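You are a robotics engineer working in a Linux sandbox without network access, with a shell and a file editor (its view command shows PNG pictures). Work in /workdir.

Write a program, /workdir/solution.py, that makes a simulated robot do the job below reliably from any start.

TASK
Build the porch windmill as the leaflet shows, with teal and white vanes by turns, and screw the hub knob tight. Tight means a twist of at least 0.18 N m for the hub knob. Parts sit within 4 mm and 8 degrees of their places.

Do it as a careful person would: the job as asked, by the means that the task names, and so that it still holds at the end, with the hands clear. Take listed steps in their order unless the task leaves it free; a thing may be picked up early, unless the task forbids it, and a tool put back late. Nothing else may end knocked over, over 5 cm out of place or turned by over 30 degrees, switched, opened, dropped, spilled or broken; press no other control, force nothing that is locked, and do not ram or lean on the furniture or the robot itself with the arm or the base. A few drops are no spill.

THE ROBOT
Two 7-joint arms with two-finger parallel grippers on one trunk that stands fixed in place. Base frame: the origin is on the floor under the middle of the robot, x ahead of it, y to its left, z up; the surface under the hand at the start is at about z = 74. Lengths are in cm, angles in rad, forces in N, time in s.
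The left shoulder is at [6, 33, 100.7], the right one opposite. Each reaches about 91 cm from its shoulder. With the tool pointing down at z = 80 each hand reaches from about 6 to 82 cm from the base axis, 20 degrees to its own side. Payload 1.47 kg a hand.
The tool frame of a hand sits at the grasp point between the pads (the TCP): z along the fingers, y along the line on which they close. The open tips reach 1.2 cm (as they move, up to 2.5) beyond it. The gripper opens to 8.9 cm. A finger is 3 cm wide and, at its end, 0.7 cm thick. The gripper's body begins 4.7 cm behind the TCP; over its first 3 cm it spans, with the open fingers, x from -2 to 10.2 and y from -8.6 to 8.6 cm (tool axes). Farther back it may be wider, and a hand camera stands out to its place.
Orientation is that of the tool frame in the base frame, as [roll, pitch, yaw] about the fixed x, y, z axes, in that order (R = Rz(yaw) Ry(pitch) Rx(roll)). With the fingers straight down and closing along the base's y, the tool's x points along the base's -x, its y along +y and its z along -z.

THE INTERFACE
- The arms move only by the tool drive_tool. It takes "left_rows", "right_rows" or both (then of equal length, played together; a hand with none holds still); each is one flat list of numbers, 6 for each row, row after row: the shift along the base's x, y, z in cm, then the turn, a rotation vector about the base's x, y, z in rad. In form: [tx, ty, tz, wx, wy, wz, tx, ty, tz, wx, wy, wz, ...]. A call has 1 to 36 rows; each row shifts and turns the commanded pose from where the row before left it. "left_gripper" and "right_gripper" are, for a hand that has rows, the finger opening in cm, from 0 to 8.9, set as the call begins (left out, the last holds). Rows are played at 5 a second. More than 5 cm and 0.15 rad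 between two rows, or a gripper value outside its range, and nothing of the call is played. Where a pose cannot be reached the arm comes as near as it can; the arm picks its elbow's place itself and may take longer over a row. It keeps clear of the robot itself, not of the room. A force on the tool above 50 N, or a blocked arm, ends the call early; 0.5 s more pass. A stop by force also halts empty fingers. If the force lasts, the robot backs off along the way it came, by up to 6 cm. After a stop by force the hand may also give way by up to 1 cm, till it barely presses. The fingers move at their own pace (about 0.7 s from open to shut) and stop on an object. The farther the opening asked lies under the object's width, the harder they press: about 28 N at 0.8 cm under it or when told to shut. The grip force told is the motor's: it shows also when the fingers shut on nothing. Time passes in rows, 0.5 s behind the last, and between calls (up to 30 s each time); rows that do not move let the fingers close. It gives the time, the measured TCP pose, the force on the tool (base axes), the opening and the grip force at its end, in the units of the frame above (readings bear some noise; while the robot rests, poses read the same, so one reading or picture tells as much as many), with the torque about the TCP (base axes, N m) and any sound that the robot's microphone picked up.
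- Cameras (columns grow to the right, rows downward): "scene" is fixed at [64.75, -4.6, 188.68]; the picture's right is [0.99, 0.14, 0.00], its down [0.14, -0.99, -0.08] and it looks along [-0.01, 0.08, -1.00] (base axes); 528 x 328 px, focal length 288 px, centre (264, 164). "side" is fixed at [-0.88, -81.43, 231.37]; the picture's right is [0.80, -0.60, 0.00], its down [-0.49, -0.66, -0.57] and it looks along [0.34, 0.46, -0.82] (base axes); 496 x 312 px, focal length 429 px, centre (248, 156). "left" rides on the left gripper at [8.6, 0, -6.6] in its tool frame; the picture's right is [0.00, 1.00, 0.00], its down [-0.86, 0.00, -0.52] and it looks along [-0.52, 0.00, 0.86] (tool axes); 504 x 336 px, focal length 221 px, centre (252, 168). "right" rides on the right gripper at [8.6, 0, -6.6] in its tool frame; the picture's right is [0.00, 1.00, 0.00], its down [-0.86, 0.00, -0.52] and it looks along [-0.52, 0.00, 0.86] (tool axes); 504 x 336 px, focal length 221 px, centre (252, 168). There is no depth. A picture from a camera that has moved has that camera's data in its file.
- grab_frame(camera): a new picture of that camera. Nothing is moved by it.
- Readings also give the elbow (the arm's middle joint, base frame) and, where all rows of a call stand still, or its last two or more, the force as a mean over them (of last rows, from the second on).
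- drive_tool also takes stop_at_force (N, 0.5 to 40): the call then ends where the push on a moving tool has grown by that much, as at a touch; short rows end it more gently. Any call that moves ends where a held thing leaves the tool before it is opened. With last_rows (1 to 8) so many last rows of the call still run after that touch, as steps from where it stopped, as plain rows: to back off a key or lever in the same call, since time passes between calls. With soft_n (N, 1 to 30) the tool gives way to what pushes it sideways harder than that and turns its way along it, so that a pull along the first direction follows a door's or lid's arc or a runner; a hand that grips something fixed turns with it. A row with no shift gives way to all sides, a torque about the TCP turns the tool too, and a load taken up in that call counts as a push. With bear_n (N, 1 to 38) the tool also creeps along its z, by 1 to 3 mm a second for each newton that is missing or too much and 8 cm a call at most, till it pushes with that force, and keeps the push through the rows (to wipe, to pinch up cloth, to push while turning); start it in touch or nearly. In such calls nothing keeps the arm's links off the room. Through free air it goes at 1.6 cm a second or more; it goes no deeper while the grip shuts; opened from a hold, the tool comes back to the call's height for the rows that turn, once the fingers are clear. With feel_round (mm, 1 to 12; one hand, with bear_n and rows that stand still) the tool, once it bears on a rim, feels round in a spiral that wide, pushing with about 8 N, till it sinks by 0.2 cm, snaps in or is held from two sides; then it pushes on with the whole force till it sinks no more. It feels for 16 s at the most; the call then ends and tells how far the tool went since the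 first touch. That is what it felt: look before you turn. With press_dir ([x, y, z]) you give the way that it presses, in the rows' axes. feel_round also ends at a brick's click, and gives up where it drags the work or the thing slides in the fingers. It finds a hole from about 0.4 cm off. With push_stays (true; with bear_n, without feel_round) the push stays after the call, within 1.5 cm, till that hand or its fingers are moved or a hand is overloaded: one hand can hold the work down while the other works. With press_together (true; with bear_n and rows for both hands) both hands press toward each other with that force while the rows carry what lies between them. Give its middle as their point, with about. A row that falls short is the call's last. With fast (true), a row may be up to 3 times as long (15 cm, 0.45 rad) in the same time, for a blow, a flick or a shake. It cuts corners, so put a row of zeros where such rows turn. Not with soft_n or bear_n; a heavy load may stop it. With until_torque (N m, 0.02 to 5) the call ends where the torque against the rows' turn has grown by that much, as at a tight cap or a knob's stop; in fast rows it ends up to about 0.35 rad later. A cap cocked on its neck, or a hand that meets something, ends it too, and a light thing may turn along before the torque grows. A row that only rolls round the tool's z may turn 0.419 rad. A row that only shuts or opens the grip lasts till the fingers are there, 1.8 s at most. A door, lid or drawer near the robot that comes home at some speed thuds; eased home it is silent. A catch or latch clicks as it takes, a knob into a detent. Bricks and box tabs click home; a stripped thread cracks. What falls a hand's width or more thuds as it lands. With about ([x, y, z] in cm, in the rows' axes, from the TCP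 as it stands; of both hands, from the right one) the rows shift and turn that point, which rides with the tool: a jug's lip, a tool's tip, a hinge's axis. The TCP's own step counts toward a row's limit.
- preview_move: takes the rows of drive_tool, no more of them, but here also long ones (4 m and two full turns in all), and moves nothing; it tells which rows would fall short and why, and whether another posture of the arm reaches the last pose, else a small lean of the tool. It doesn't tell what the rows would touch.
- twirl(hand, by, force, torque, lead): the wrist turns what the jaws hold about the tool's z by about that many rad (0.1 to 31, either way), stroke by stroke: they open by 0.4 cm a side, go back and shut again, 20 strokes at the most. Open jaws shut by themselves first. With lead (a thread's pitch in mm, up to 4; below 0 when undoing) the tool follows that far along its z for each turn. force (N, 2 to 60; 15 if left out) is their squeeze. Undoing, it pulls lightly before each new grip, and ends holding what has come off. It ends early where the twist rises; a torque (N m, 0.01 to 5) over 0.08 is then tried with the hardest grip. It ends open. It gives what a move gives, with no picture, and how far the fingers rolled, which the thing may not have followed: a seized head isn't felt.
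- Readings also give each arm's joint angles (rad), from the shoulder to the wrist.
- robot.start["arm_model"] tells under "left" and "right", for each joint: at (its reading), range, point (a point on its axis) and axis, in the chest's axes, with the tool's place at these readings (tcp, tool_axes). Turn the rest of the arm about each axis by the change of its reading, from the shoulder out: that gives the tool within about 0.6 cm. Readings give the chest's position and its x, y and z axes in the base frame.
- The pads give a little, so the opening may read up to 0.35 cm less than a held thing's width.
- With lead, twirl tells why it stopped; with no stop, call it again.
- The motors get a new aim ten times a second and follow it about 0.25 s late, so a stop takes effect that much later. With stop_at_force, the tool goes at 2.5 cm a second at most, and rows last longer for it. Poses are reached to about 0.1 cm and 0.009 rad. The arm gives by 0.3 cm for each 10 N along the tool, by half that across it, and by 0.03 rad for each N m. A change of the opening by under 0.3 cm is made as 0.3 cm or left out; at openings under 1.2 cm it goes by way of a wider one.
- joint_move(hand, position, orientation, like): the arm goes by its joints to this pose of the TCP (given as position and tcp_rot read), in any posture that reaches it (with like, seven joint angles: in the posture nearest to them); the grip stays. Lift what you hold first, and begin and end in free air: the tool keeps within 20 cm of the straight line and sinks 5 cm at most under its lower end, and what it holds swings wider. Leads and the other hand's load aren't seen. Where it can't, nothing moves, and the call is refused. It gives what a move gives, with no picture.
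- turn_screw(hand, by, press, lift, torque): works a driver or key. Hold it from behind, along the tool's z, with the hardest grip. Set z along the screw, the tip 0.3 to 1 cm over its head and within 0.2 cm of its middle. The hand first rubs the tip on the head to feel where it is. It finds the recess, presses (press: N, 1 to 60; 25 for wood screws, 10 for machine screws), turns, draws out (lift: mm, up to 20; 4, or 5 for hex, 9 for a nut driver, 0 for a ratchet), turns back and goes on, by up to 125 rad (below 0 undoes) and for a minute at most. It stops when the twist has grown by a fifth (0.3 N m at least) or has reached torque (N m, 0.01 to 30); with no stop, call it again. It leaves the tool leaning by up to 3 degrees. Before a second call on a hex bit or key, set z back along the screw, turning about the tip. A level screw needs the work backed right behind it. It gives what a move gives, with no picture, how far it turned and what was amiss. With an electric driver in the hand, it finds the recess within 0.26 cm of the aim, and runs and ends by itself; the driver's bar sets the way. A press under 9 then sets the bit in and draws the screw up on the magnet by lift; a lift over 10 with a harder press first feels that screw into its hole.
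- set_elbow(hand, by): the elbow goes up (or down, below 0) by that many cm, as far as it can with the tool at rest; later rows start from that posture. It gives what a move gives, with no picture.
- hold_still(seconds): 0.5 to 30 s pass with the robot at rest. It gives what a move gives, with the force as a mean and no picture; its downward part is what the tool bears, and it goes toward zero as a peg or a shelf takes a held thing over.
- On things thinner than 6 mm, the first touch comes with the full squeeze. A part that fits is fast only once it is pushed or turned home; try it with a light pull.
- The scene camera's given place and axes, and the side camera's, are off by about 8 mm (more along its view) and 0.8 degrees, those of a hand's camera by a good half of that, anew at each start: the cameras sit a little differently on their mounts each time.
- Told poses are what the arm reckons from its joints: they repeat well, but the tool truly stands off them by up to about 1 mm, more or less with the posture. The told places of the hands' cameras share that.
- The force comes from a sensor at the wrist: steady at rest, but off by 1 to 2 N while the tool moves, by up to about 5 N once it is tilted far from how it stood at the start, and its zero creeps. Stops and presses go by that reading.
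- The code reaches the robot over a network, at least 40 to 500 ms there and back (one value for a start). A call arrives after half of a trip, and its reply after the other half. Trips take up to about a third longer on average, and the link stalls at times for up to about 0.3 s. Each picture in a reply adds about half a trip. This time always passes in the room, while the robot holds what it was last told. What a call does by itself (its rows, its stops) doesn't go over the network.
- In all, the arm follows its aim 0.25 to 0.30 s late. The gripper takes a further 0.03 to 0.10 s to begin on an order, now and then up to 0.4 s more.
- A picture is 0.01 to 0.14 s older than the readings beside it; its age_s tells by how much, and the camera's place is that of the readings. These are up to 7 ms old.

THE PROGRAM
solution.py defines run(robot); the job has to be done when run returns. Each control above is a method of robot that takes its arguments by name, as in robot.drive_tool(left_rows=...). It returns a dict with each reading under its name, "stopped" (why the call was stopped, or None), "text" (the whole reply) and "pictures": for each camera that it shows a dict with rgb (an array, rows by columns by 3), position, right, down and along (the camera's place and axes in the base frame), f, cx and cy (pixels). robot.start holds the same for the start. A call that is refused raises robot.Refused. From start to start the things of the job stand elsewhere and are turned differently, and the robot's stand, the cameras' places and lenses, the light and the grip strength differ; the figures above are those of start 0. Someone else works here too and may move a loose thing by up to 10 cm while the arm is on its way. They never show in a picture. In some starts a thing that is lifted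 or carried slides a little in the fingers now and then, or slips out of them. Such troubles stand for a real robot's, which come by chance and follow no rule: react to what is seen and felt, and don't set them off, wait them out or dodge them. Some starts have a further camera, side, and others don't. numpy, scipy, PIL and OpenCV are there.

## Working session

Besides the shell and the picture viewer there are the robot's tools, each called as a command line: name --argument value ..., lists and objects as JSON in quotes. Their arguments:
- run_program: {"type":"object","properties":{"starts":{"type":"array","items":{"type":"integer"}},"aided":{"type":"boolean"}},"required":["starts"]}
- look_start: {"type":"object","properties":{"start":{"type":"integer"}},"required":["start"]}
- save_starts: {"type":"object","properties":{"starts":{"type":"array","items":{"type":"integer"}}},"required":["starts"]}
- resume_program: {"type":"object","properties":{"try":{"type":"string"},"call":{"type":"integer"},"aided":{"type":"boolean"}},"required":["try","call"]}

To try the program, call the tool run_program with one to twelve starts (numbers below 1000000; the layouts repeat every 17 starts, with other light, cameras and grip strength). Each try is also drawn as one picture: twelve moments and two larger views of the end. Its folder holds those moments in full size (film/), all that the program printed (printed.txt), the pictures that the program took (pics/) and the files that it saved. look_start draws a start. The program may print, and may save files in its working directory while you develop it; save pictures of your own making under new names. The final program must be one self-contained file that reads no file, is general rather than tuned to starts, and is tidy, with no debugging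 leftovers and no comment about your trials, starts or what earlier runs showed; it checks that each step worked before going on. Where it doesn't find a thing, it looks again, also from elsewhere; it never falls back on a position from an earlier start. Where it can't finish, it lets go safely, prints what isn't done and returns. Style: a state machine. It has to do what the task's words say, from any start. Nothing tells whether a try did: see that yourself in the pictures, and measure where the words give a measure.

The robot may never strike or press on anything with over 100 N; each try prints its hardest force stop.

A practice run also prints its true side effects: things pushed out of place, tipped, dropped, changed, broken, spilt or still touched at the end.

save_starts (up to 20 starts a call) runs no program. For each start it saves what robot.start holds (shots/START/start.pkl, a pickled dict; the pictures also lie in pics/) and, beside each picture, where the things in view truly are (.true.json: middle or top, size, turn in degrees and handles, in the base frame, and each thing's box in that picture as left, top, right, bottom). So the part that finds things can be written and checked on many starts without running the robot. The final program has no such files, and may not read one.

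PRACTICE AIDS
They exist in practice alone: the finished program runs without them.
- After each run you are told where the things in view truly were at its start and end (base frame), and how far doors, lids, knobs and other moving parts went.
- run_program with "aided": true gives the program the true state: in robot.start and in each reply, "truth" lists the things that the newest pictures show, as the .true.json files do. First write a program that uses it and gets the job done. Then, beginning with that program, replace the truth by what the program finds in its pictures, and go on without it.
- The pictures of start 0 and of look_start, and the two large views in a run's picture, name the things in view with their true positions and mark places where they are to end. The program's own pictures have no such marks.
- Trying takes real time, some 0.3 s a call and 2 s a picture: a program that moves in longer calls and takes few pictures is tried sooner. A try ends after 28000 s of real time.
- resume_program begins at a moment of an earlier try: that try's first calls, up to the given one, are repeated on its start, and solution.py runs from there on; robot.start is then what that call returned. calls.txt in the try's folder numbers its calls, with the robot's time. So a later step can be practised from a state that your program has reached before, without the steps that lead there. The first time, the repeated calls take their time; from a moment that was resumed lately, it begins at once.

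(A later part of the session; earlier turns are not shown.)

```bash
cd /workdir && cat dev/a_base.py dev/b_shape.py dev/c_view.py
```

```text
import collections
import functools
import math

import cv2
import numpy as np
from scipy.spatial.transform import Rotation

X, Y, Z = np.eye(3)


def unit(v):
    v = np.asarray(v, float)
    return v / (np.linalg.norm(v, axis=-1, keepdims=True) + 1e-12)


def turn(vector):
    """The rotation matrix of a rotation vector."""
    return cv2.Rodrigues(np.asarray(vector, float).reshape(3, 1))[0]


def turn_vector(matrix):
    return Rotation.from_matrix(matrix).as_rotvec()


def frame(rotation=None, origin=(0, 0, 0)):
    pose = np.eye(4)
    if rotation is not None:
        pose[:3, :3] = rotation
    pose[:3, 3] = origin
    return pose


def inverse(pose):
    return frame(pose[:3, :3].T, -pose[:3, :3].T @ pose[:3, 3])


def carry(pose, points):
    return np.asarray(points, float) @ pose[:3, :3].T + pose[:3, 3]


def shifted(pose, by):
    return frame(pose[:3, :3], pose[:3, 3] + by)


def flat_pose(origin, yaw):
    return frame(turn(yaw * Z), origin)


def yaw_of(pose):
    return math.atan2(pose[1, 0], pose[0, 0])


def tilt_of(pose):
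    return math.acos(min(1.0, max(-1.0, pose[2, 2])))


def wrap(angle, period=2 * math.pi):
    return (angle + period / 2) % period - period / 2


def heading(angle):
    return np.array([math.cos(angle), math.sin(angle), 0.0])


def tool_axes(yaw, lean=0.0):
    """Fingers down, the camera looking toward yaw, the tips leaning that way by lean."""
    return turn(yaw * Z) @ turn(-lean * Y) @ np.diag([-1.0, 1.0, -1.0])


# ---------------------------------------------------------------- shapes

BEECH, PAINT, WALNUT, RED, DARK = range(5)
# For each material, a mix of red, green and blue that is greater on the part than beside it:
# at its outline, and where a lit face meets a side wall.
OUTLINE_MIX = np.array([[1, 0, 0], [0, 0, 1], [1, 0, 0], [1, -1, 0], [-0.4, -0.6, 0]], np.float32)
CREASE_MIX = np.array([[1, 0, 0], [0, 0, 1], [1, 0, 0], [1, -1, 0], [0.6, 0.6, 0.6]], np.float32)


def arc(radius, start=0.0, end=2 * math.pi, centre=(0.0, 0.0), count=24):
    """Points along a circle; a whole circle does not repeat its first point."""
    angles = np.linspace(start, end, count, endpoint=abs(end - start) < 6.28)
    return np.array(centre) + radius * np.c_[np.cos(angles), np.sin(angles)]


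def box(x0, x1, y0, y1):
    (x0, x1), (y0, y1) = sorted((x0, x1)), sorted((y0, y1))
    return np.array([[x0, y0], [x1, y0], [x1, y1], [x0, y1]], float)


def spun(outline, angle):
    return np.asarray(outline) @ turn(angle * Z)[:2, :2].T


def raised(outline, z):
    return np.c_[outline, np.full(len(outline), z)]


def pieces(length, spacing):
    count = max(1, int(round(length / spacing)))
    return (np.arange(count) + 0.5) / count


class Shape:
    """A rigid thing made of prisms: points on its edges, its top faces, and convex solids."""

    def __init__(self):
        self.edges = np.zeros((0, 4, 3))  # point, its face's normal, the way out of that face, next face's normal
        self.stuff = np.zeros(0, int)
        self.tops = []
        self.solids = []
        self.corners = np.zeros((0, 3))

    def prism(self, outline, z0, z1, stuff, spacing, holes=(), place=np.eye(4), taper=1.0, foot=True, solid=True):
        """Outlines run anticlockwise. Without foot the prism stands on another and shows no lower edge."""
        loops = [np.asarray(outline, float)] + [np.asarray(hole, float)[::-1] for hole in holes]
        rows = []
        for loop in loops:
            low, high = raised(loop, z0), raised(loop * taper, z1)
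            runs = np.roll(low, -1, 0) - low
            outs, walls = np.cross(unit(runs), Z), unit(np.cross(runs, high - low))
            for index, (run, out, wall) in enumerate(zip(runs, outs, walls)):
                after, up = (index + 1) % len(loop), np.cross(wall, unit(run))
                for part in pieces(np.linalg.norm(run), spacing):
                    top, bottom = high[index] + part * taper * run, low[index] + part * run
                    rows += [(top, Z, out, wall), (top, wall, up, Z)]
                    rows += [(bottom, -Z, out, wall), (bottom, wall, -up, -Z)] if foot else []
                for corner, way, beside in ((index, -unit(run), index - 1), (after, unit(run), after)):
                    for part in pieces(z1 - z0, 1.5 * spacing):
                        rows.append((low[corner] + part * (high[corner] - low[corner]), wall, way, walls[beside]))
        rows = np.array(rows) @ place[:3, :3].T
        rows[:, 0] += place[:3, 3]
        self.edges = np.concatenate([self.edges, rows])
        self.stuff = np.r_[self.stuff, np.full(len(rows), stuff)]
        self.tops.append((stuff, [carry(place, raised(loop, z1)) for loop in loops]))
        self.corners = np.r_[self.corners, carry(place, np.r_[raised(loops[0], z0), raised(loops[0] * taper, z1)])]
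        return self.block(loops[0] * taper, z0, z1, place) if solid else self

    def block(self, outline, z0, z1, place=np.eye(4)):
        """Add a solid over a convex outline."""
        low = raised(outline[::max(1, len(outline) // 12)], z0)
        normals = np.r_[np.cross(unit(np.roll(low, -1, 0) - low), Z), [Z, -Z]] @ place[:3, :3].T
        points = carry(place, np.r_[low, [z1 * Z, z0 * Z]])
        self.solids.append(np.c_[normals, np.sum(normals * points, 1)])
        return self

    def hides(self, pose, eye, points, margin):
        """Which points the shape, grown by the margin, hides from the eye."""
        local = inverse(pose)
        eye, points = carry(local, eye), carry(local, points)
        hidden = np.zeros(len(points), bool)
        for planes in self.solids:
            room = planes[:, 3] + margin - planes[:, :3] @ eye
            rate = (points - eye) @ planes[:, :3].T
            meets = room / np.where(np.abs(rate) < 1e-9, 1e-9, rate)
            enters = np.where(rate <= -1e-9, meets, 0.0).max(1)
            leaves = np.where(rate > -1e-9, meets, 1.0).min(1)
            hidden |= enters < np.minimum(leaves, 1.0)
        return hidden


EIGHTH = math.pi / 4
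BOARD_THICKNESS = 0.9
WHEEL_TOP, HUB_TOP, HUB_RADIUS, STUD_TOP, KEYHOLE_RADIUS = 0.8, 2.6, 4.4, 7.6, 2.6


def windows(outer, inner, half_spoke, first):
    """The eight openings between a wheel's spokes."""
    far, near = math.asin(half_spoke / outer), math.asin(half_spoke / inner)
    window = np.r_[arc(outer, far, EIGHTH - far, count=7), arc(inner, EIGHTH - near, near, count=4)]
    return [spun(window, first + k * EIGHTH) for k in range(8)]


def back_shape():
    """The wooden wheel with its slotted hub and stud; a keyhole opens along x."""
    mouth, throat = math.asin(0.4 / HUB_RADIUS), math.asin(0.4 / 0.66)
    sector = np.r_[arc(0.66, -throat, throat - 2 * math.pi, (KEYHOLE_RADIUS, 0), 11),
                   arc(HUB_RADIUS, mouth, EIGHTH - mouth, count=6)]
    shape = Shape().prism(arc(10.99, count=96), 0, WHEEL_TOP, WALNUT, 0.6, windows(9.58, 4.1, 0.61, 0), solid=False)
    shape.prism(np.concatenate([spun(sector, k * EIGHTH) for k in range(8)]), WHEEL_TOP, HUB_TOP, WALNUT, 0.3,
                foot=False, solid=False)
    return shape.block(arc(HUB_RADIUS), 0, HUB_TOP).block(arc(0.45), HUB_TOP, STUD_TOP)


def vane_shape():
    """A vane from the foot of its bulb outward along x: bulb, neck, shank and pitched blade."""
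    throat = math.asin(0.355 / 0.6)
    root = np.r_[arc(0.6, throat, 2 * math.pi - throat, count=18), [[2.2, -0.355], [2.2, 0.355]]]
    blade = [[4.4, -1.71], [11.08, -3.4], [11.59, 0], [11.08, 3.4], [4.4, 1.71]]
    shape = Shape().prism(root, 0, 1.66, BEECH, 0.18, solid=False)
    shape.block(arc(0.6), 0, 1.66).block(box(0, 2.1, -0.355, 0.355), 0, 1.66)
    shape.prism(box(2.07, 4.35, -0.635, 0.635), 0, 1.66, PAINT, 0.18)
    return shape.prism(blade, -0.4, 0, PAINT, 0.3, place=frame(turn(0.337 * X), [0, 0, 1.55]))


def hoop_shape():
    """The spoked hoop; x lies midway between two spokes."""
    shape = Shape().prism(arc(9.28, count=72), 0.8, 1.2, DARK, 0.7, windows(8.68, 3.0, 0.21, EIGHTH / 2), solid=False)
    shape.prism(arc(4.39, count=48), 0, 0.8, DARK, 0.5)
    return shape.prism(arc(1.8, count=36), 1.2, 2.4, DARK, 0.3, [arc(0.45, count=20)], foot=False)


def disc_shape():
    return Shape().prism(arc(2.9, count=72), 0, 1.0, PAINT, 0.3, [arc(0.45, count=20)])


def star_shape():
    """The star, with a point along x."""
    outline = [(1.57 if k % 2 else 2.93) * heading(k * math.pi / 5)[:2] for k in range(10)]
    shape = Shape().prism(outline, 0, 0.9, RED, 0.2, [arc(0.44, count=20)], solid=False)
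    for k in range(5):
        shape.block(spun([[0, 0], outline[-1], outline[0], outline[1]], 0.4 * math.pi * k), 0, 0.9)
    return shape


def knob_shape():
    """The knob: a collar, a twelve-sided head with a corner along x, and a bevelled top."""
    shape = Shape().prism(arc(0.8, count=24), 0, 0.75, DARK, 0.2)
    shape.prism(arc(1.34, count=12), 0.75, 1.8, DARK, 0.15)
    return shape.prism(arc(1.32, count=36), 1.8, 2.1, DARK, 0.2, taper=0.82, foot=False)


FINGER_HALF, PAD_HALF, WIDE_OPEN = 1.58, 1.45, 8.9


def tip_reach(opening):
    """How far the finger tips stand beyond the TCP; their links swing them out as they shut."""
    return math.sqrt(5.5 ** 2 - (opening / 2 - 0.9) ** 2) - 3.12


def finger_length(opening):
    """How far beyond the TCP the fingers make contact."""
    return tip_reach(opening) + 0.15


def finger_blocks(opening):
    """The fingers in the tool frame, as (x half-width, y from, y to, z from, z to) on one side."""
    tip, inner = tip_reach(opening), opening / 2
    return [(PAD_HALF, inner, inner + 0.18, tip - 4.9, tip),
            (FINGER_HALF, inner + 0.18, inner + 0.7, tip - 4.7, tip - 0.08),
            (0.8, inner + 0.7, inner + 1.39, tip - 4.7, tip - 1.05),
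            (1.9, inner + 0.1, inner + 2.2, tip - 7.0, tip - 4.6),
            (1.9, inner + 0.1, inner + 3.6, tip - 10.0, tip - 6.2)]


@functools.lru_cache(64)
def finger_shape(opening):
    shape = Shape()
    for index, (half, y0, y1, z0, z1) in enumerate(finger_blocks(opening)):
        for side in (1, -1):
            outline = box(-half, half, side * y0, side * y1)
            if index < 2:
                shape.prism(outline, z1 - (3.8, 1.7)[index], z1, DARK, 0.15, foot=False, solid=False)
            shape.block(outline, z0, z1)
    return shape


# ---------------------------------------------------------------- pictures

MOUNT = frame(np.array([Y, [-0.8559, 0, -0.5171], [-0.5171, 0, 0.8559]]).T, [8.64, 0, -6.62])
BOARD_GREEN = np.array([85, 111, 92], np.float32)


class Camera:
    """What is learnt about a hand's camera: how it sits on its mount, and its colour cast."""

    def __init__(self):
        self.correction = np.eye(4)
        self.gains = None


class View:
    """One picture of a hand's camera."""

    def __init__(self, picture, camera, opening):
        self.camera = camera
        self.opening = opening
        self.rgb = np.asarray(picture["rgb"], np.float32)[..., :3]
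        self.size = np.array(self.rgb.shape[1::-1])
        self.focal, self.centre = picture["f"], np.array([picture["cx"], picture["cy"]]) - 0.5
        axes = np.array([picture["right"], picture["down"], picture["along"]]).T
        self.told = frame(Rotation.from_matrix(axes).as_matrix(), picture["position"])
        self.tool = self.told @ inverse(MOUNT)
        self.shares = {}

    @property
    def pose(self):
        return self.told @ self.camera.correction

    def project(self, points):
        local = carry(inverse(self.pose), points)
        return local[..., :2] / np.maximum(local[..., 2:], 0.5) * self.focal + self.centre

    def shows(self, points, border=2.0, screens=(), margin=0.15):
        """Which points lie in the picture and behind neither the fingers nor the screens."""
        pixels = self.project(points)
        seen = np.all((pixels > border) & (pixels < self.size - 1 - border), 1)
        for shape, pose in [(finger_shape(round(self.opening, 1)), self.tool), *screens]:
            seen[seen] = ~shape.hides(pose, self.pose[:3, 3], points[seen], margin)
        return seen

    def colours(self):
        """A mask for each colour, after the cast has been taken out by the board's green."""
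        smooth = cv2.GaussianBlur(self.rgb, (0, 0), 0.7) + 1
        red, green, blue = smooth.transpose(2, 0, 1)
        board = (green > 1.12 * red) & (green < 1.8 * red) & (green > 1.02 * blue) & (green > 40)
        if board.mean() > (0.02 if self.camera.gains is None else 0.3):
            self.camera.gains = BOARD_GREEN / np.median(smooth[board], 0)
        smooth = smooth * (1.0 if self.camera.gains is None else self.camera.gains)
        red, green, blue = np.log(smooth).transpose(2, 0, 1)
        warm, cool, light = red - green, blue - green, np.log(smooth.max(2) / BOARD_GREEN[1])
        burnt = self.rgb.min(2) > 235
        grey = (warm > -0.12) & (warm < 0.17) & (cool > -0.26) & (cool < 0.12)
        return {"green": (warm > -0.5) & (warm <= -0.12) & (cool > -0.38) & (cool < -0.05) & ~burnt,
                "wood": (warm > 0.08) & (warm < 0.45) & (cool > -0.62) & (cool < -0.17) & ~(grey & (light > 0.3)),
                "teal": (warm < -0.55) & (cool > -0.15),
                "red": (warm > 0.55) & (cool > -0.45),
                "pale": (grey & (light > -0.1)) | burnt,
                "dark": (np.abs(warm) < 0.16) & (cool > -0.17) & (light < -0.2) | (light < -1.3)}

    def share(self, colour):
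        """How much of each pixel has a colour; blurred outlines are unmixed from what lies beside them."""
        if colour not in self.shares:
            mask = self.colours[colour].astype(np.float32)
            core, near = cv2.erode(mask, np.ones((3, 3))), cv2.dilate(mask, np.ones((5, 5)))
            inner, outer = (cv2.GaussianBlur(self.rgb * side[..., None], (0, 0), 2.0)
                            / (cv2.GaussianBlur(side, (0, 0), 2.0)[..., None] + 1e-6)
                            for side in (core + 0.05 * mask, 1.001 - near))
            mix = np.sum((self.rgb - outer) * (inner - outer), 2) / (np.sum((inner - outer) ** 2, 2) + 60)
            self.shares[colour] = np.maximum(core, near * mix.clip(0, 1))
        return self.shares[colour]

    def weights(self):
        """How much each pixel tells about the table: most in the middle, nothing behind the fingers."""
        columns, rows = np.meshgrid(*(np.linspace(0, size - 1, size // 4) for size in self.size))
        rays = np.dstack([(columns - self.centre[0]) / self.focal, (rows - self.centre[1]) / self.focal, np.ones_like(rows)])
        free = self.shows(carry(self.pose, 20 * rays.reshape(-1, 3)), 0.5, margin=0.4).reshape(rows.shape)
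        weights = free / np.sum(rays ** 2, 2) ** 6
        return cv2.resize(weights.astype(np.float32), tuple(self.size), interpolation=cv2.INTER_NEAREST)

    def sample(self, image, points):
        pixels = self.project(points).astype(np.float32).reshape(-1, points.shape[-2], 2)
        taken = cv2.remap(image, pixels[..., 0], pixels[..., 1], cv2.INTER_LINEAR)
        return taken.reshape(points.shape[:-1])

    def edge_offsets(self, shape, pose, reach, screens=(), colour=None, fingers=False):
        """Look across a shape's edges, reach pixels either way, for the edges in the picture.

        Gives the edge points, how each one's offset changes as it moves, the offsets and their
        strengths. With a colour, the outline of that colour's mask is sought instead.
        """
        rows = shape.edges @ pose[:3, :3].T
        points, normals, outs, besides = rows[:, 0] + pose[:3, 3], rows[:, 1], rows[:, 2], rows[:, 3]
        eye = self.pose[:3, 3]
        sight = unit(eye - points)
        facing = np.sum(normals * sight, 1)
        outline = (facing > 0) & (np.sum(besides * sight, 1) <= 0)
        lit = (facing > 0.15) & (normals[:, 2] > 0.5)
        crease = lit & ~outline & (normals[:, 2] > besides[:, 2] + 0.3) & (np.sum(normals * besides, 1) < 0.75)
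        if colour:
            used = outline & (shape.stuff != BEECH)
        elif fingers:
            used = outline
        else:
            used = crease | outline & (lit | (shape.stuff == DARK))
        index = np.nonzero(used)[0]
        if not fingers:
            index = index[self.shows(points[index], reach + 2, screens)]
        beyond = points[index] + 0.04 * outs[index]
        if colour:
            beyond = eye + 2 * (beyond + 0.04 * besides[index] - eye)
        index = index[~shape.hides(pose, eye, beyond, -0.02)]
        if len(index) < 3:
            return np.zeros((0, 3)), np.zeros((0, 3)), np.zeros(0), np.zeros(0)
        points, outs = points[index], outs[index]
        pixels = self.project(points)
        along = unit(self.project(points + 0.01 * np.cross(normals[index], outs)) - pixels)
        across = along[:, ::-1] * [1, -1]
        across *= np.sign(np.sum(across * (self.project(points + 0.01 * outs) - pixels), 1))[:, None]

        steps = np.arange(-reach - 1, reach + 1.01, 0.5)
        profile = 0.0
        for side in (-1, 0, 1):
            grid = (pixels[:, None] + steps[:, None] * across[:, None] + side * along[:, None]).astype(np.float32)
            taken = cv2.remap(self.share(colour) if colour else self.rgb, grid[..., 0], grid[..., 1], cv2.INTER_LINEAR)
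            profile = profile + taken / 3
        if colour:
            profile = 40 * profile
        else:
            mix = np.where(outline[index, None], OUTLINE_MIX[shape.stuff[index]], CREASE_MIX[shape.stuff[index]])
            profile = np.einsum("nsc,nc->ns", profile, mix)
        fall = profile[:, :-2] - profile[:, 2:]
        fall[:, 1:-1] = (fall[:, :-2] + 2 * fall[:, 1:-1] + fall[:, 2:]) / 4
        before, here, after, steps = fall[:, :-2], fall[:, 1:-1], fall[:, 2:], steps[2:-2]
        merit = np.sqrt(np.where((here >= before) & (here > after), np.maximum(here, 0), 0))
        merit *= np.exp(-0.5 * (steps / (0.8 * reach)) ** 2)
        best = np.arange(len(index)), merit.argmax(1)
        bend = np.minimum(before[best] - 2 * here[best] + after[best], -1e-6)
        offsets = steps[best[1]] + 0.5 * np.clip(0.5 * (before[best] - after[best]) / bend, -0.5, 0.5)
        strengths = np.where(merit[best] > 0, np.clip((here[best] - 2) / 8, 0, 1), 0)

        local = carry(inverse(self.pose), points)
        slopes = np.c_[across, -np.sum(across * local[:, :2], 1) / local[:, 2]] * self.focal / local[:, 2:]
        return points, slopes @ self.pose[:3, :3].T, offsets, strengths


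def twist_rows(pose, points, slopes):
    """How the offsets change as the points shift and turn with a pose, in that pose's own axes."""
    slopes = slopes @ pose[:3, :3]
    return np.c_[slopes, np.cross(carry(inverse(pose), points), slopes)]


def twisted(pose, twist):
    return pose @ frame(turn(twist[3:]), twist[:3])


def twist_between(pose, other):
    step = inverse(pose) @ other
    return np.r_[step[:3, 3], turn_vector(step[:3, :3])]


def trust(offsets, strengths, reach):
    return strengths / (1 + (offsets / (0.2 * reach)) ** 2) / (0.2 * reach + 0.2) ** 2


class Guess:
    """Where a thing is expected, and how far off (cm, rad) it may be along and about a pivot's axes."""

    def __init__(self, pose, spread, pivot=None):
        self.pose, self.pivot = pose, pose if pivot is None else pivot
        self.stiffness = np.asarray(spread, float) ** -2


def fit_pose(shape, guess, views, reaches, screens=(), colour=None, start=None):
    """Move a shape till its edges lie on the pictures' edges, sought within ever fewer pixels."""
    arm = inverse(guess.pivot) @ guess.pose
    pivot = guess.pivot if start is None else start @ inverse(arm)
    for reach in reaches:
        found = [view.edge_offsets(shape, pivot @ arm, reach, screens, colour) for view in views]
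        points, slopes, offsets, strengths = (np.concatenate(column) for column in zip(*found))
        rows, pull = twist_rows(pivot, points, slopes), guess.stiffness * twist_between(pivot, guess.pivot)
        twist = np.zeros(6)
        for scale in (2.5, 1.5, 1.0):
            weighted = rows.T * trust(offsets - rows @ twist, strengths, scale * reach)
            twist = np.linalg.solve(weighted @ rows + np.diag(guess.stiffness), weighted @ offsets + pull)
        pivot = twisted(pivot, twist)
    return pivot @ arm


def agreement(shape, pose, views, screens=(), colour=None):
    """The share of a shape's visible edge points that have an edge in the pictures."""
    within = 1.1 if colour else 0.8
    found = [view.edge_offsets(shape, pose, 2, screens, colour) for view in views]
    offsets, strengths = (np.concatenate([row[k] for row in found]) for k in (2, 3))
    return float(np.sum(np.minimum(2 * strengths, 1) * (np.abs(offsets) < within)) / max(len(offsets), 30))


def find_fingers(views):
    """Set a camera roughly: shift it till its fingers' outline parts dark from light in all its pictures."""
    view = views[0]
    view.camera.correction = np.eye(4)
    light = cv2.GaussianBlur(np.log(np.max([each.rgb[..., 1] for each in views], 0).clip(15, 90)), (0, 0), 1.5)
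    points, slopes = view.edge_offsets(finger_shape(round(view.opening, 2)), view.tool, 2, fingers=True)[:2]
    across, along = np.arange(-1.5, 1.51, 0.15), np.arange(-2.1, 2.11, 0.3)
    shifts = np.stack(np.meshgrid(across, across, along), -1).reshape(-1, 3)
    moved = points - (shifts @ view.told[:3, :3].T)[:, None]
    contrast = view.sample(light, moved + 0.15 * unit(slopes)) - view.sample(light, moved - 0.15 * unit(slopes))
    view.camera.correction = frame(None, shifts[contrast.mean(1).argmax()])


def calibrate(views, shape, pose):
    """Find how the cameras sit, from their own fingers and a shape that stands level; gives its pose."""
    cameras = list({id(view.camera): view.camera for view in views}.values())
    for reach in (9, 7, 6, 5, 4, 3, 2, 2, 2):
        size = 6 + 6 * len(cameras)
        matrix = np.diag(np.r_[[0.1] * 3, 1e10, 1e10, 1.0, np.tile([4.0] * 3 + [1e4] * 3, len(cameras))])
        vector = np.zeros(size)
        for view in views:
            column = 6 + 6 * cameras.index(view.camera)
            for fingers in (True, False):
                thing = (finger_shape(round(view.opening, 2)), view.tool) if fingers else (shape, pose)
                near = min(reach, 4) if fingers else reach
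                points, slopes, offsets, strengths = view.edge_offsets(*thing, near, fingers=fingers)
                rows = np.zeros((len(points), size))
                rows[:, column:column + 6] = -twist_rows(view.pose, points, slopes)
                if not fingers:
                    rows[:, :6] = twist_rows(pose, points, slopes)
                weighted = rows.T * trust(offsets, strengths, 1.5 * near)
                matrix += weighted @ rows
                vector += weighted @ offsets
        step = np.linalg.solve(matrix, vector).reshape(-1, 6)
        pose = twisted(pose, step[0])
        for camera, twist in zip(cameras, step[1:]):
            camera.correction = twisted(camera.correction, twist)
    return pose
```

```bash
cd /workdir && cat dev/d_kin.py dev/e_hand.py dev/f_find.py dev/g_table.py
```

```text
# ---------------------------------------------------------------- arms and hands

class Kinematics:
    """The joints of one arm: what it can reach, and in which posture."""

    def __init__(self, start, hand):
        model = start["arm_model"][hand]
        chest = frame(np.array(start["chest axes"], float).T, start["chest position"])
        self.at = np.array(model["at"])
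        self.low, self.high = np.array(model["range"]).T
        self.points = carry(chest, model["point"])
        self.axes = unit(np.array(model["axis"]) @ chest[:3, :3].T)
        self.tool = chest @ frame(Rotation.from_matrix(np.array(model["tool_axes"]).T).as_matrix(), model["tcp"])
        self.shoulder = self.points[1]
        elbow, wrist = self.points[3], self.points[5]
        self.span = np.linalg.norm(elbow - self.shoulder) + np.linalg.norm(wrist - elbow)
        local = carry(inverse(self.tool), wrist)
        self.wrist_back, self.wrist_aside = -local[2], math.hypot(local[0], local[1])
        self.sense = math.copysign(1.0, self.axes[0][2])
        self.roll_sense = math.copysign(1.0, self.axes[6] @ self.tool[:3, 2])

    def forward(self, joints):
        """The tool's pose, and a point and the direction of each joint's axis."""
        pose, points, axes = np.eye(4), [], []
        for point, axis, angle in zip(self.points, self.axes, joints - self.at):
            points.append(carry(pose, point))
            axes.append(pose[:3, :3] @ axis)
            rotation = turn(axis * angle)
            pose = pose @ frame(rotation, point - rotation @ point)
        return pose @ self.tool, np.array(points), np.array(axes)

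    def spare_reach(self, pose):
        """How much farther the arm could stretch at this pose of the tool."""
        away = pose[:3, 3] - self.wrist_back * pose[:3, 2] - self.shoulder
        along = away @ pose[:3, 2]
        across = math.sqrt(max(away @ away - along * along, 0.0))
        return self.span - math.hypot(along, across - self.wrist_aside)

    def solve(self, pose, seed):
        """Joints that reach the pose with the elbow up and off their stops, or None."""
        joints = np.clip(seed, self.low + 0.1, self.high - 0.1)
        upright = np.array([0, 0, 1.0, 0, 0.5, 0, 0])
        for step in range(40):
            tool, points, axes = self.forward(joints)
            error = np.r_[(pose[:3, 3] - tool[:3, 3]) / 30, turn_vector(pose[:3, :3] @ tool[:3, :3].T)]
            jacobian = np.vstack([np.cross(axes, tool[:3, 3] - points).T / 30, axes.T])
            over = joints - np.clip(joints, self.low + 0.2, self.high - 0.2)
            over[3] = min(joints[3] - 0.5, 0.0) + max(over[3], 0.0)
            weight = 1e-4 * (upright + 60.0 * (over != 0))
            pull = 1e-4 * (upright * joints + 60.0 * over)
            damping = 0.1 * (error @ error) + 2e-4
            change = np.linalg.solve(jacobian.T @ jacobian + np.diag(weight + damping), jacobian.T @ error - pull)
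            joints = joints + change * min(1.0, 0.5 / (np.abs(change).max() + 1e-9))
            if np.abs(change).max() < 2e-3:
                break
        inside = np.all(joints > self.low + 0.04) and np.all(joints < self.high - 0.04)
        return joints if inside and np.abs(error).max() < 8e-3 else None

    def seed(self, pose):
        """Rough joints for a pose: the arm points toward it and the last joint makes up the turn."""
        away = pose[:3, 3] - self.wrist_back * pose[:3, 2] - self.shoulder
        joints = np.array([self.sense * math.atan2(away[1], away[0]), 0.4, 0, 1.6, 0, 1.1, 0])
        tool = self.forward(joints)[0]
        joints[6] = self.roll_sense * math.atan2(pose[:3, 0] @ tool[:3, 1], pose[:3, 0] @ tool[:3, 0])
        return joints

    def rough_roll(self, pose):
        return self.roll_sense * self.seed(pose)[6]

    def postures(self, pose):
        """The good postures for a pose; near the last joint's stop there is one on either side."""
        if self.spare_reach(pose) < 0.15:
            return []
        *seed, roll = self.seed(pose)
        rolls = [roll] + ([roll - math.copysign(2 * math.pi, roll)] if abs(roll) > 2.7 else [])
        found = [self.solve(pose, np.r_[seed, angle]) for angle in rolls]
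        return sorted((joints for joints in found if joints is not None), key=lambda joints: abs(joints[2]))


class Setback(Exception):
    """A step did not go as planned; the job is taken up again from a fresh look."""


class Rig:
    """The robot and its newest readings."""

    def __init__(self, robot):
        self.robot, self.readings = robot, robot.start

    def call(self, control, **arguments):
        try:
            self.readings = getattr(self.robot, control)(**arguments)
        except self.robot.Refused as refusal:
            raise Setback(f"{control} was refused: {refusal}") from refusal
        return self.readings["stopped"]


class Hand:
    """One arm with its gripper and camera. Its aim is the commanded pose, from which rows go on."""

    def __init__(self, rig, name):
        self.rig, self.name = rig, name
        self.kinematics = Kinematics(rig.robot.start, name)
        self.side = math.copysign(1.0, self.kinematics.shoulder[1])
        self.camera = Camera()
        self.aim = self.pose
        self.parked = False

    def reading(self, key):
        return np.array(self.rig.readings[f"{self.name}_{key}"], float)

    @property
    def pose(self):
        return frame(Rotation.from_euler("xyz", self.reading("tcp_rot")).as_matrix(), self.reading("position"))

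    @property
    def opening(self):
        return float(self.reading("opening"))

    @property
    def push(self):
        return float(self.reading("ft_force")[2])

    @property
    def twist(self):
        """The torque against a clockwise turn, seen from above."""
        return float(self.reading("wrist_torque")[2])

    @property
    def roll(self):
        """The last joint's angle, counted about the tool's z."""
        return self.kinematics.roll_sense * self.reading("joint angles")[6]

    def reaches(self, *poses):
        return (all(self.kinematics.spare_reach(pose) > 0.4 for pose in poses)
                and all(self.kinematics.postures(pose) for pose in poses))

    def look(self):
        picture = self.rig.robot.grab_frame(camera=self.name)["pictures"][self.name]
        return View(picture, self.camera, self.opening)

    def follow(self, poses, grip=None, **options):
        """Pass through poses, one a row; gives why the move was stopped, or None."""
        if grip is not None:
            options[f"{self.name}_gripper"] = float(np.clip(grip, 0, WIDE_OPEN))
        for first in range(0, len(poses), 36):
            path = [self.aim, *poses[first:first + 36]]
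            rows = [np.r_[b[:3, 3] - a[:3, 3], turn_vector(b[:3, :3] @ a[:3, :3].T)] for a, b in zip(path, path[1:])]
            stopped = self.rig.call("drive_tool", **{f"{self.name}_rows": np.ravel(rows).tolist()}, **options)
            self.aim = self.pose if stopped else path[-1]
            if stopped and "row's line" in stopped:
                way = unit(path[-1][:3, 3] - path[0][:3, 3])
                self.aim = shifted(path[-1], way * (way @ (self.aim[:3, 3] - path[-1][:3, 3])))
            if stopped:
                return stopped
        return None

    def glide(self, goal, step=4.0, rest=0, grip=None, **options):
        """Go straight to a pose and rest there for some rows; gives why the move was stopped, or None."""
        shift, spin = goal[:3, 3] - self.aim[:3, 3], turn_vector(goal[:3, :3] @ self.aim[:3, :3].T)
        count = max(1, math.ceil(max(np.linalg.norm(shift) / step, np.linalg.norm(spin) / 0.13)))
        poses = [frame(turn(part * spin) @ self.aim[:3, :3], self.aim[:3, 3] + part * shift)
                 for part in np.arange(1, count + 1) / count]
        return self.follow(poses + [goal] * rest, grip, **options)

    def rise(self, by, **options):
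        return self.glide(shifted(self.aim, by * Z), **options)

    def revolve(self, centre, angle, step, sink=0.0, **options):
        """Turn about an upright axis through the centre, anticlockwise from above."""
        count = math.ceil(abs(angle) / step)
        turns = [flat_pose(centre - part * sink * Z, part * angle) for part in np.arange(1, count + 1) / count]
        return self.follow([pose @ shifted(self.aim, -centre) for pose in turns], **options)

    def grip(self, opening):
        self.follow([self.aim] * 2, opening)

    def above(self, pose, height):
        """The pose raised to a height, and drawn toward the shoulder if it would be out of reach there."""
        pose = shifted(pose, max(0.0, height - pose[2, 3]) * Z)
        inward = unit((self.kinematics.shoulder - pose[:3, 3]) * [1, 1, 0])
        for _ in range(60):
            if self.kinematics.spare_reach(pose) < 0.6:
                pose = shifted(pose, 0.25 * inward)
        return pose

    def swing(self, goal, final):
        """Go by the joints to a pose, in the posture from which the final pose is reached."""
        wanted = (self.kinematics.postures(final) or [np.zeros(7)])[0]
        postures = sorted(self.kinematics.postures(goal), key=lambda joints: np.abs(joints - wanted).max())
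        like = {"like": postures[0].tolist()} if postures else {}
        stopped = self.rig.call("joint_move", hand=self.name, position=goal[:3, 3].tolist(), **like,
                                orientation=Rotation.from_matrix(goal[:3, :3]).as_euler("xyz").tolist())
        self.aim = self.pose if stopped else goal
        return stopped

    def travel(self, goal, height, grip=None):
        """Up to the height, across and down to the goal, where the hand comes to rest."""
        self.parked = False
        stopped = self.aim[2, 3] < height - 1 and self.glide(self.above(self.aim, height))
        stopped = stopped or self.swing(self.above(goal, height), goal) or self.glide(goal, 3.0, 2, grip)
        miss = twist_between(goal, self.pose)
        if stopped or np.linalg.norm(miss[:3]) > 0.6 or np.linalg.norm(miss[3:]) > 0.04:
            raise Setback(f"the {self.name} hand did not get to its goal: {stopped or 'it fell short'}")

    def park(self, height):
        if not self.parked:
            self.travel(frame(tool_axes(math.pi), [38, 52 * self.side, height + 8]), height)
            self.parked = True


# ---------------------------------------------------------------- finding things

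CELL, MAP_CORNER, MAP_SIZE = 0.25, np.array([22.0, -84.0]), (328, 672)
FLAT, LOOSE = (1.5, 1.5, 0.08, 0.01, 0.01, 0.5), (1.5, 1.5, 0.4, 0.2, 0.2, 0.5)


def cells_of(points):
    return (np.asarray(points)[..., :2] - MAP_CORNER) / CELL


def map_at(image, points):
    cells = np.clip(np.rint(cells_of(points)).astype(int), 0, np.array(MAP_SIZE) - 1)
    return image[cells[..., 1], cells[..., 0]]


def paint(image, loops, value):
    cv2.fillPoly(image, [np.rint(16 * loop).astype(np.int32) for loop in loops], float(value), shift=4)


def grown(mask, by):
    size = 2 * round(by / CELL) + 1
    return cv2.dilate(mask, cv2.getStructuringElement(cv2.MORPH_ELLIPSE, (size, size)))


def from_above(views, colour, level):
    """A map of where the pictures show this colour at this height, and of where they show anything."""
    plane = np.array([[CELL, 0, MAP_CORNER[0]], [0, CELL, MAP_CORNER[1]], [0, 0, level], [0, 0, 1]])
    sums = 0.0
    for view in views:
        lens = np.array([[view.focal, 0, view.centre[0], 0], [0, view.focal, view.centre[1], 0], [0, 0, 1, 0]])
        layers = np.dstack([view.share(colour) * view.weights, view.weights])
        sums = sums + cv2.warpPerspective(layers, lens @ inverse(view.pose) @ plane, MAP_SIZE,
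                                          flags=cv2.INTER_LINEAR | cv2.WARP_INVERSE_MAP)
    return sums[..., 0] / (sums[..., 1] + 1e-9), sums[..., 1] > 0


class Kind:
    """A sort of part: its shape and colour, the turn after which it repeats, and the tilts it can rest in."""

    def __init__(self, name, shape, colour, period, middle, tilts=()):
        self.name, self.shape, self.colour, self.period = name, shape, colour, period
        self.middle = np.array(middle, float)
        self.size = np.linalg.norm(shape.corners - self.middle, axis=1).max()
        self.tilts = [turn(tilt) for tilt in tilts]

    def templates(self):
        """For each yaw, a filter that is high where the part's colour fills its outline and stops there."""
        half = round((self.size + 1.2) / CELL)
        templates = []
        for yaw in np.arange(0, max(self.period, 0.1) - 0.01, math.radians(9)):
            inside = np.zeros((2 * half + 1,) * 2, np.float32)
            for stuff, loops in self.shape.tops:
                if stuff != BEECH:
                    paint(inside, [spun((loop - self.middle)[:, :2], yaw) / CELL + half for loop in loops], 1)
            around = grown(inside, 1.0) - grown(inside, 0.25)
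            templates.append((yaw, inside / inside.sum() - around / around.sum()))
        return templates

    def sightings(self, views, ground_level, least=0.45, most=8):
        """The likeness, place and yaw of what looks most like this part in the pictures."""
        level = ground_level + self.middle[2]
        mask, seen = from_above(views, self.colour, level)
        left, top, width, height = cv2.boundingRect(seen.astype(np.uint8))
        mask = mask[top:top + height, left:left + width]
        scores = np.array([cv2.filter2D(mask, -1, kernel, borderType=cv2.BORDER_CONSTANT) for _, kernel in self.templates])
        best, which = scores.max(0), scores.argmax(0)
        for _ in range(most):
            _, score, _, (column, row) = cv2.minMaxLoc(best)
            if score < least:
                return
            spot = MAP_CORNER + CELL * np.array([left + column, top + row])
            yield score, np.r_[spot, level], self.templates[which[row, column]][0]
            cv2.circle(best, (column, row), round(3.0 / CELL), 0.0, -1)

    def match(self, pose, views, screens=()):
        return np.mean([agreement(self.shape, pose, views, screens, colour) for colour in (None, self.colour)])

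    def fit(self, guess, views, screens=(), reach=6):
        """Fit first to the colour's outline, which is hard to mistake, then to the exact edges."""
        rough = fit_pose(self.shape, guess, views, (reach, 0.7 * reach, 3, 3), screens, self.colour)
        return fit_pose(self.shape, guess, views, (2, 2, 2), screens, start=rough)


ROLLS = [angle * X for angle in (-0.4, 0.4, -0.7, 0.7, 2.8)]
SIDES = [angle * heading(k * EIGHTH) for angle in (1.0, 1.55) for k in range(8)]
SLOPES = [0.3 * heading(2 * k * EIGHTH) for k in range(4)]
BACK = Kind("back", back_shape(), "wood", EIGHTH, (0, 0, 1.0))
TEAL = Kind("teal vane", vane_shape(), "teal", 2 * math.pi, (7.9, 0, 1.55), ROLLS)
WHITE = Kind("white vane", TEAL.shape, "pale", 2 * math.pi, TEAL.middle, ROLLS)
HOOP = Kind("hoop", hoop_shape(), "dark", EIGHTH, (0, 0, 1.1), SLOPES + [math.pi * X])
DISC = Kind("disc", disc_shape(), "pale", 0.0, (0, 0, 0.9), SLOPES)
STAR = Kind("star", star_shape(), "red", 0.4 * math.pi, (0, 0, 0.8), SLOPES)
KNOB = Kind("knob", knob_shape(), "dark", 0.0, (0, 0, 1.3), SIDES + [math.pi * X])
VANES = TEAL, WHITE
KINDS = *VANES, HOOP, DISC, STAR, KNOB
SEAT_HEIGHTS = {HOOP: HUB_TOP, DISC: 5.0, STAR: 6.0, KNOB: STUD_TOP - 0.1}


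class Part:
    def __init__(self, kind, pose, match=0.0):
        self.kind, self.pose, self.match = kind, pose, match

    @property
    def middle(self):
        return carry(self.pose, self.kind.middle)

    @property
    def screen(self):
        return self.kind.shape, self.pose

    def coincides(self, other):
        return self.kind.colour == other.kind.colour and np.linalg.norm((self.middle - other.middle)[:2]) < 2.5

    def emboss(self, heights):
        """Raise a map of heights to this part's top."""
        for _, loops in self.kind.shape.tops:
            loops = [carry(self.pose, loop) for loop in loops]
            face = np.zeros_like(heights)
            paint(face, [cells_of(loop) for loop in loops], loops[0][:, 2].max())
            np.maximum(heights, face, out=heights)


def identify(kind, spot, yaw, views, ground):
    """The pose in which a part of this kind, resting at this spot, best explains the pictures."""
    views = sorted(views, key=lambda view: -view.sample(view.weights, spot + 2.5 * raised(arc(1, count=8), 0)).mean())[:2]
    best = None
    for tilt, spread in [(np.eye(3), FLAT)] + [(tilt, LOOSE) for tilt in [np.eye(3), *kind.tilts]]:
        rotation = turn(yaw * Z) @ tilt
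        pose = frame(rotation, spot - rotation @ kind.middle)
        corners = carry(pose, kind.shape.corners)
        pose = shifted(pose, np.max(map_at(ground, corners) - corners[:, 2]) * Z)
        pose = kind.fit(Guess(pose, spread, frame(None, carry(pose, kind.middle))), views)
        match = kind.match(pose, views) - (0.0 if spread is FLAT else 0.04 + 0.02 * tilt_of(pose))
        if best is None or match > best.match:
            best = Part(kind, pose, match)
        if best.match > 0.88:
            break
    return best


def refine(part, views, ground):
    """A part's pose and its match, measured anew with a further picture."""
    kind, views = part.kind, views[-3:]
    pose = kind.fit(Guess(part.pose, LOOSE, frame(None, part.middle)), views, reach=8)
    fresh = identify(kind, carry(pose, kind.middle), yaw_of(pose), views, ground)
    match = kind.match(pose, views) - 0.04 - 0.02 * tilt_of(pose)
    return (pose, match) if match > fresh.match else (fresh.pose, fresh.match)


def locate_near(kind, seat, view, screens):
    """The pose and match of a part that was let go over its seat: home, or hanging above it."""
    best = None
    for lift, spread in [(0.0, (0.1, 0.1, 0.06, 0.015, 0.015, 0.06))] + [(lift, LOOSE) for lift in (0.0, 0.8, 2.0)]:
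        pose = kind.fit(Guess(shifted(seat, lift * Z), spread), [view], screens, 8)
        match = kind.match(pose, [view], screens) - (0.05 if spread is LOOSE else 0.0)
        if best is None or match > best[1]:
            best = pose, match
        if best[1] > 0.8:
            break
    return best


def in_place(kind, miss):
    """Whether a part that is off its seat by this twist counts as seated."""
    turned = abs(wrap(miss[5], kind.period)) if kind.period else 0.0
    return np.linalg.norm(miss[:2]) < 0.3 and miss[2] < 0.25 and np.linalg.norm(miss[3:5]) < 0.08 and turned < 0.09


class Table:
    """What lies where: the board, the clutter beside it, the windmill so far and the loose parts."""

    def __init__(self, views, back):
        self.back, self.level = back, back[2, 3]
        self.fitted, self.loose = [], []
        green, seen = from_above(views, "green", self.level)
        board = cv2.morphologyEx((green > 0.5).astype(np.uint8), cv2.MORPH_OPEN, np.ones((9, 9)))
        self.ground = np.full(green.shape, self.level - BOARD_THICKNESS, np.float32)
        paint(self.ground, [cv2.boxPoints(cv2.minAreaRect(cv2.findNonZero(board)))], self.level)
        self.update(views)

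        bare = (from_above(views, "wood", self.level - BOARD_THICKNESS)[0] > 0.5).astype(np.uint8)
        bare |= grown((self.heights() > self.level - 0.5).astype(np.uint8), 1.0)
        self.bare = cv2.morphologyEx(bare, cv2.MORPH_CLOSE, np.ones((7, 7)))
        to_bare, to_clutter = distances(self.bare == 0), distances(~seen | (self.bare > 0))
        self.clutter = self.ground + np.where(to_clutter < to_bare, np.minimum(2.5 * to_bare, 27), 0)

    @property
    def built(self):
        """The back and the parts on it, where they stand now."""
        return [Part(BACK, self.back)] + [Part(part.kind, self.back @ part.pose) for part in self.fitted]

    @property
    def screens(self):
        return [part.screen for part in self.built]

    @property
    def safe_height(self):
        return self.level + STUD_TOP + 8.0

    def heights(self, parts=None):
        heights = self.ground.copy()
        for part in self.built + (self.loose if parts is None else parts):
            part.emboss(heights)
        return heights

    def update(self, views):
        """Replace what is known of the loose parts wherever the pictures show the table plainly."""
        def plain(kind, middle, least):
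            ring = middle + raised(arc(min(kind.size, 5.0), count=12), 0)
            return any(np.mean(view.sample(view.weights, ring) > least) > 0.8 for view in views)

        found, heights = [], self.heights([])
        for kind in KINDS:
            for likeness, spot, yaw in kind.sightings(views, self.level):
                if plain(kind, spot, 0.002):
                    part = identify(kind, spot, yaw, views, heights)
                    found += [part] if likeness * part.match > 0.36 else []
        self.loose = [part for part in self.loose if not plain(part.kind, part.middle, 0.05)]
        for part in sorted(found, key=lambda part: -part.match):
            if not any(part.coincides(other) for other in self.loose + self.built):
                self.loose.append(part)

    def find_back(self, view, screens):
        """Measure again where the back stands; tells whether it was seen near its last place."""
        screens = self.screens[1:] + list(screens)
        back = fit_pose(BACK.shape, Guess(self.back, (0.6, 0.6, 0.08, 0.001, 0.001, 0.06)), [view], (7, 5, 3, 2, 2), screens)
        seen = agreement(BACK.shape, back, [view], screens) > 0.45
        note("back", tw(self.back, back), agreement(BACK.shape, back, [view], screens))  # dev
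        if seen:
            self.back = flat_pose(back[:3, 3], yaw_of(back))
        return seen

    def seats(self, kind):
        """The poses on the back in which a part of this kind would be in its place."""
        if kind in VANES:
            keyholes = [flat_pose(KEYHOLE_RADIUS * heading(k * EIGHTH) + WHEEL_TOP * Z, k * EIGHTH)
                        for k in range(VANES.index(kind), 8, 2)]
            return [seat for seat in keyholes if not any(np.allclose(seat, part.pose) for part in self.fitted)]
        return [flat_pose(SEAT_HEIGHTS[kind] * Z, yaw) for yaw in np.arange(0, 6.28, kind.period or EIGHTH / 2)]


def distances(mask):
    """For each cell of a mask, how far off the nearest cell outside it lies."""
    return CELL * cv2.distanceTransform(mask.astype(np.uint8), cv2.DIST_L2, 5)


class Relief:
    """The tops of everything near a place, against which poses of the gripper are tried."""

    def __init__(self, table, heights, centre):
        steps = np.arange(-15, 15.01, CELL)
        grid = np.stack(np.meshgrid(centre[0] + steps, centre[1] + steps), -1).reshape(-1, 2)
        stud = table.back[:3, 3] + raised(arc(0.6, count=8), STUD_TOP)
        on_stud = np.linalg.norm((centre - table.back[:3, 3])[:2]) < 0.8
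        self.hard = np.r_[np.c_[grid, map_at(heights, grid)], stud[:0] if on_stud else stud]
        clutter = np.c_[grid, map_at(table.clutter, grid)]
        self.soft = clutter[clutter[:, 2] > table.level][::3]

    @staticmethod
    def headroom(points, tool, opening, width):
        """How much farther along its z the gripper could go, while it shuts from the opening to the width."""
        x, y, z = carry(inverse(tool), points).T
        tip, side, y = finger_length(width), opening / 2, np.abs(y)
        front = [(-1.7, 1.7, side + 0.8, tip), (-0.9, 0.9, side + 1.5, tip - 1.0), (-2.0, 2.0, side + 2.4, tip - 4.5),
                 (-2.2, 2.2, side + 4.3, -4.6), (-2.2, 10.4, 4.5, -4.6), (-5.0, 5.0, 6.5, -7.7)]
        return min(z[(x > near) & (x < far) & (y < half)].min(initial=99.0) - end for near, far, half, end in front)

    def room(self, tool, opening, width):
        """The headroom over hard things, and how deep the gripper might get into the clutter."""
        return self.headroom(self.hard, tool, opening, width), max(0.0, -self.headroom(self.soft, tool, opening, width))
```

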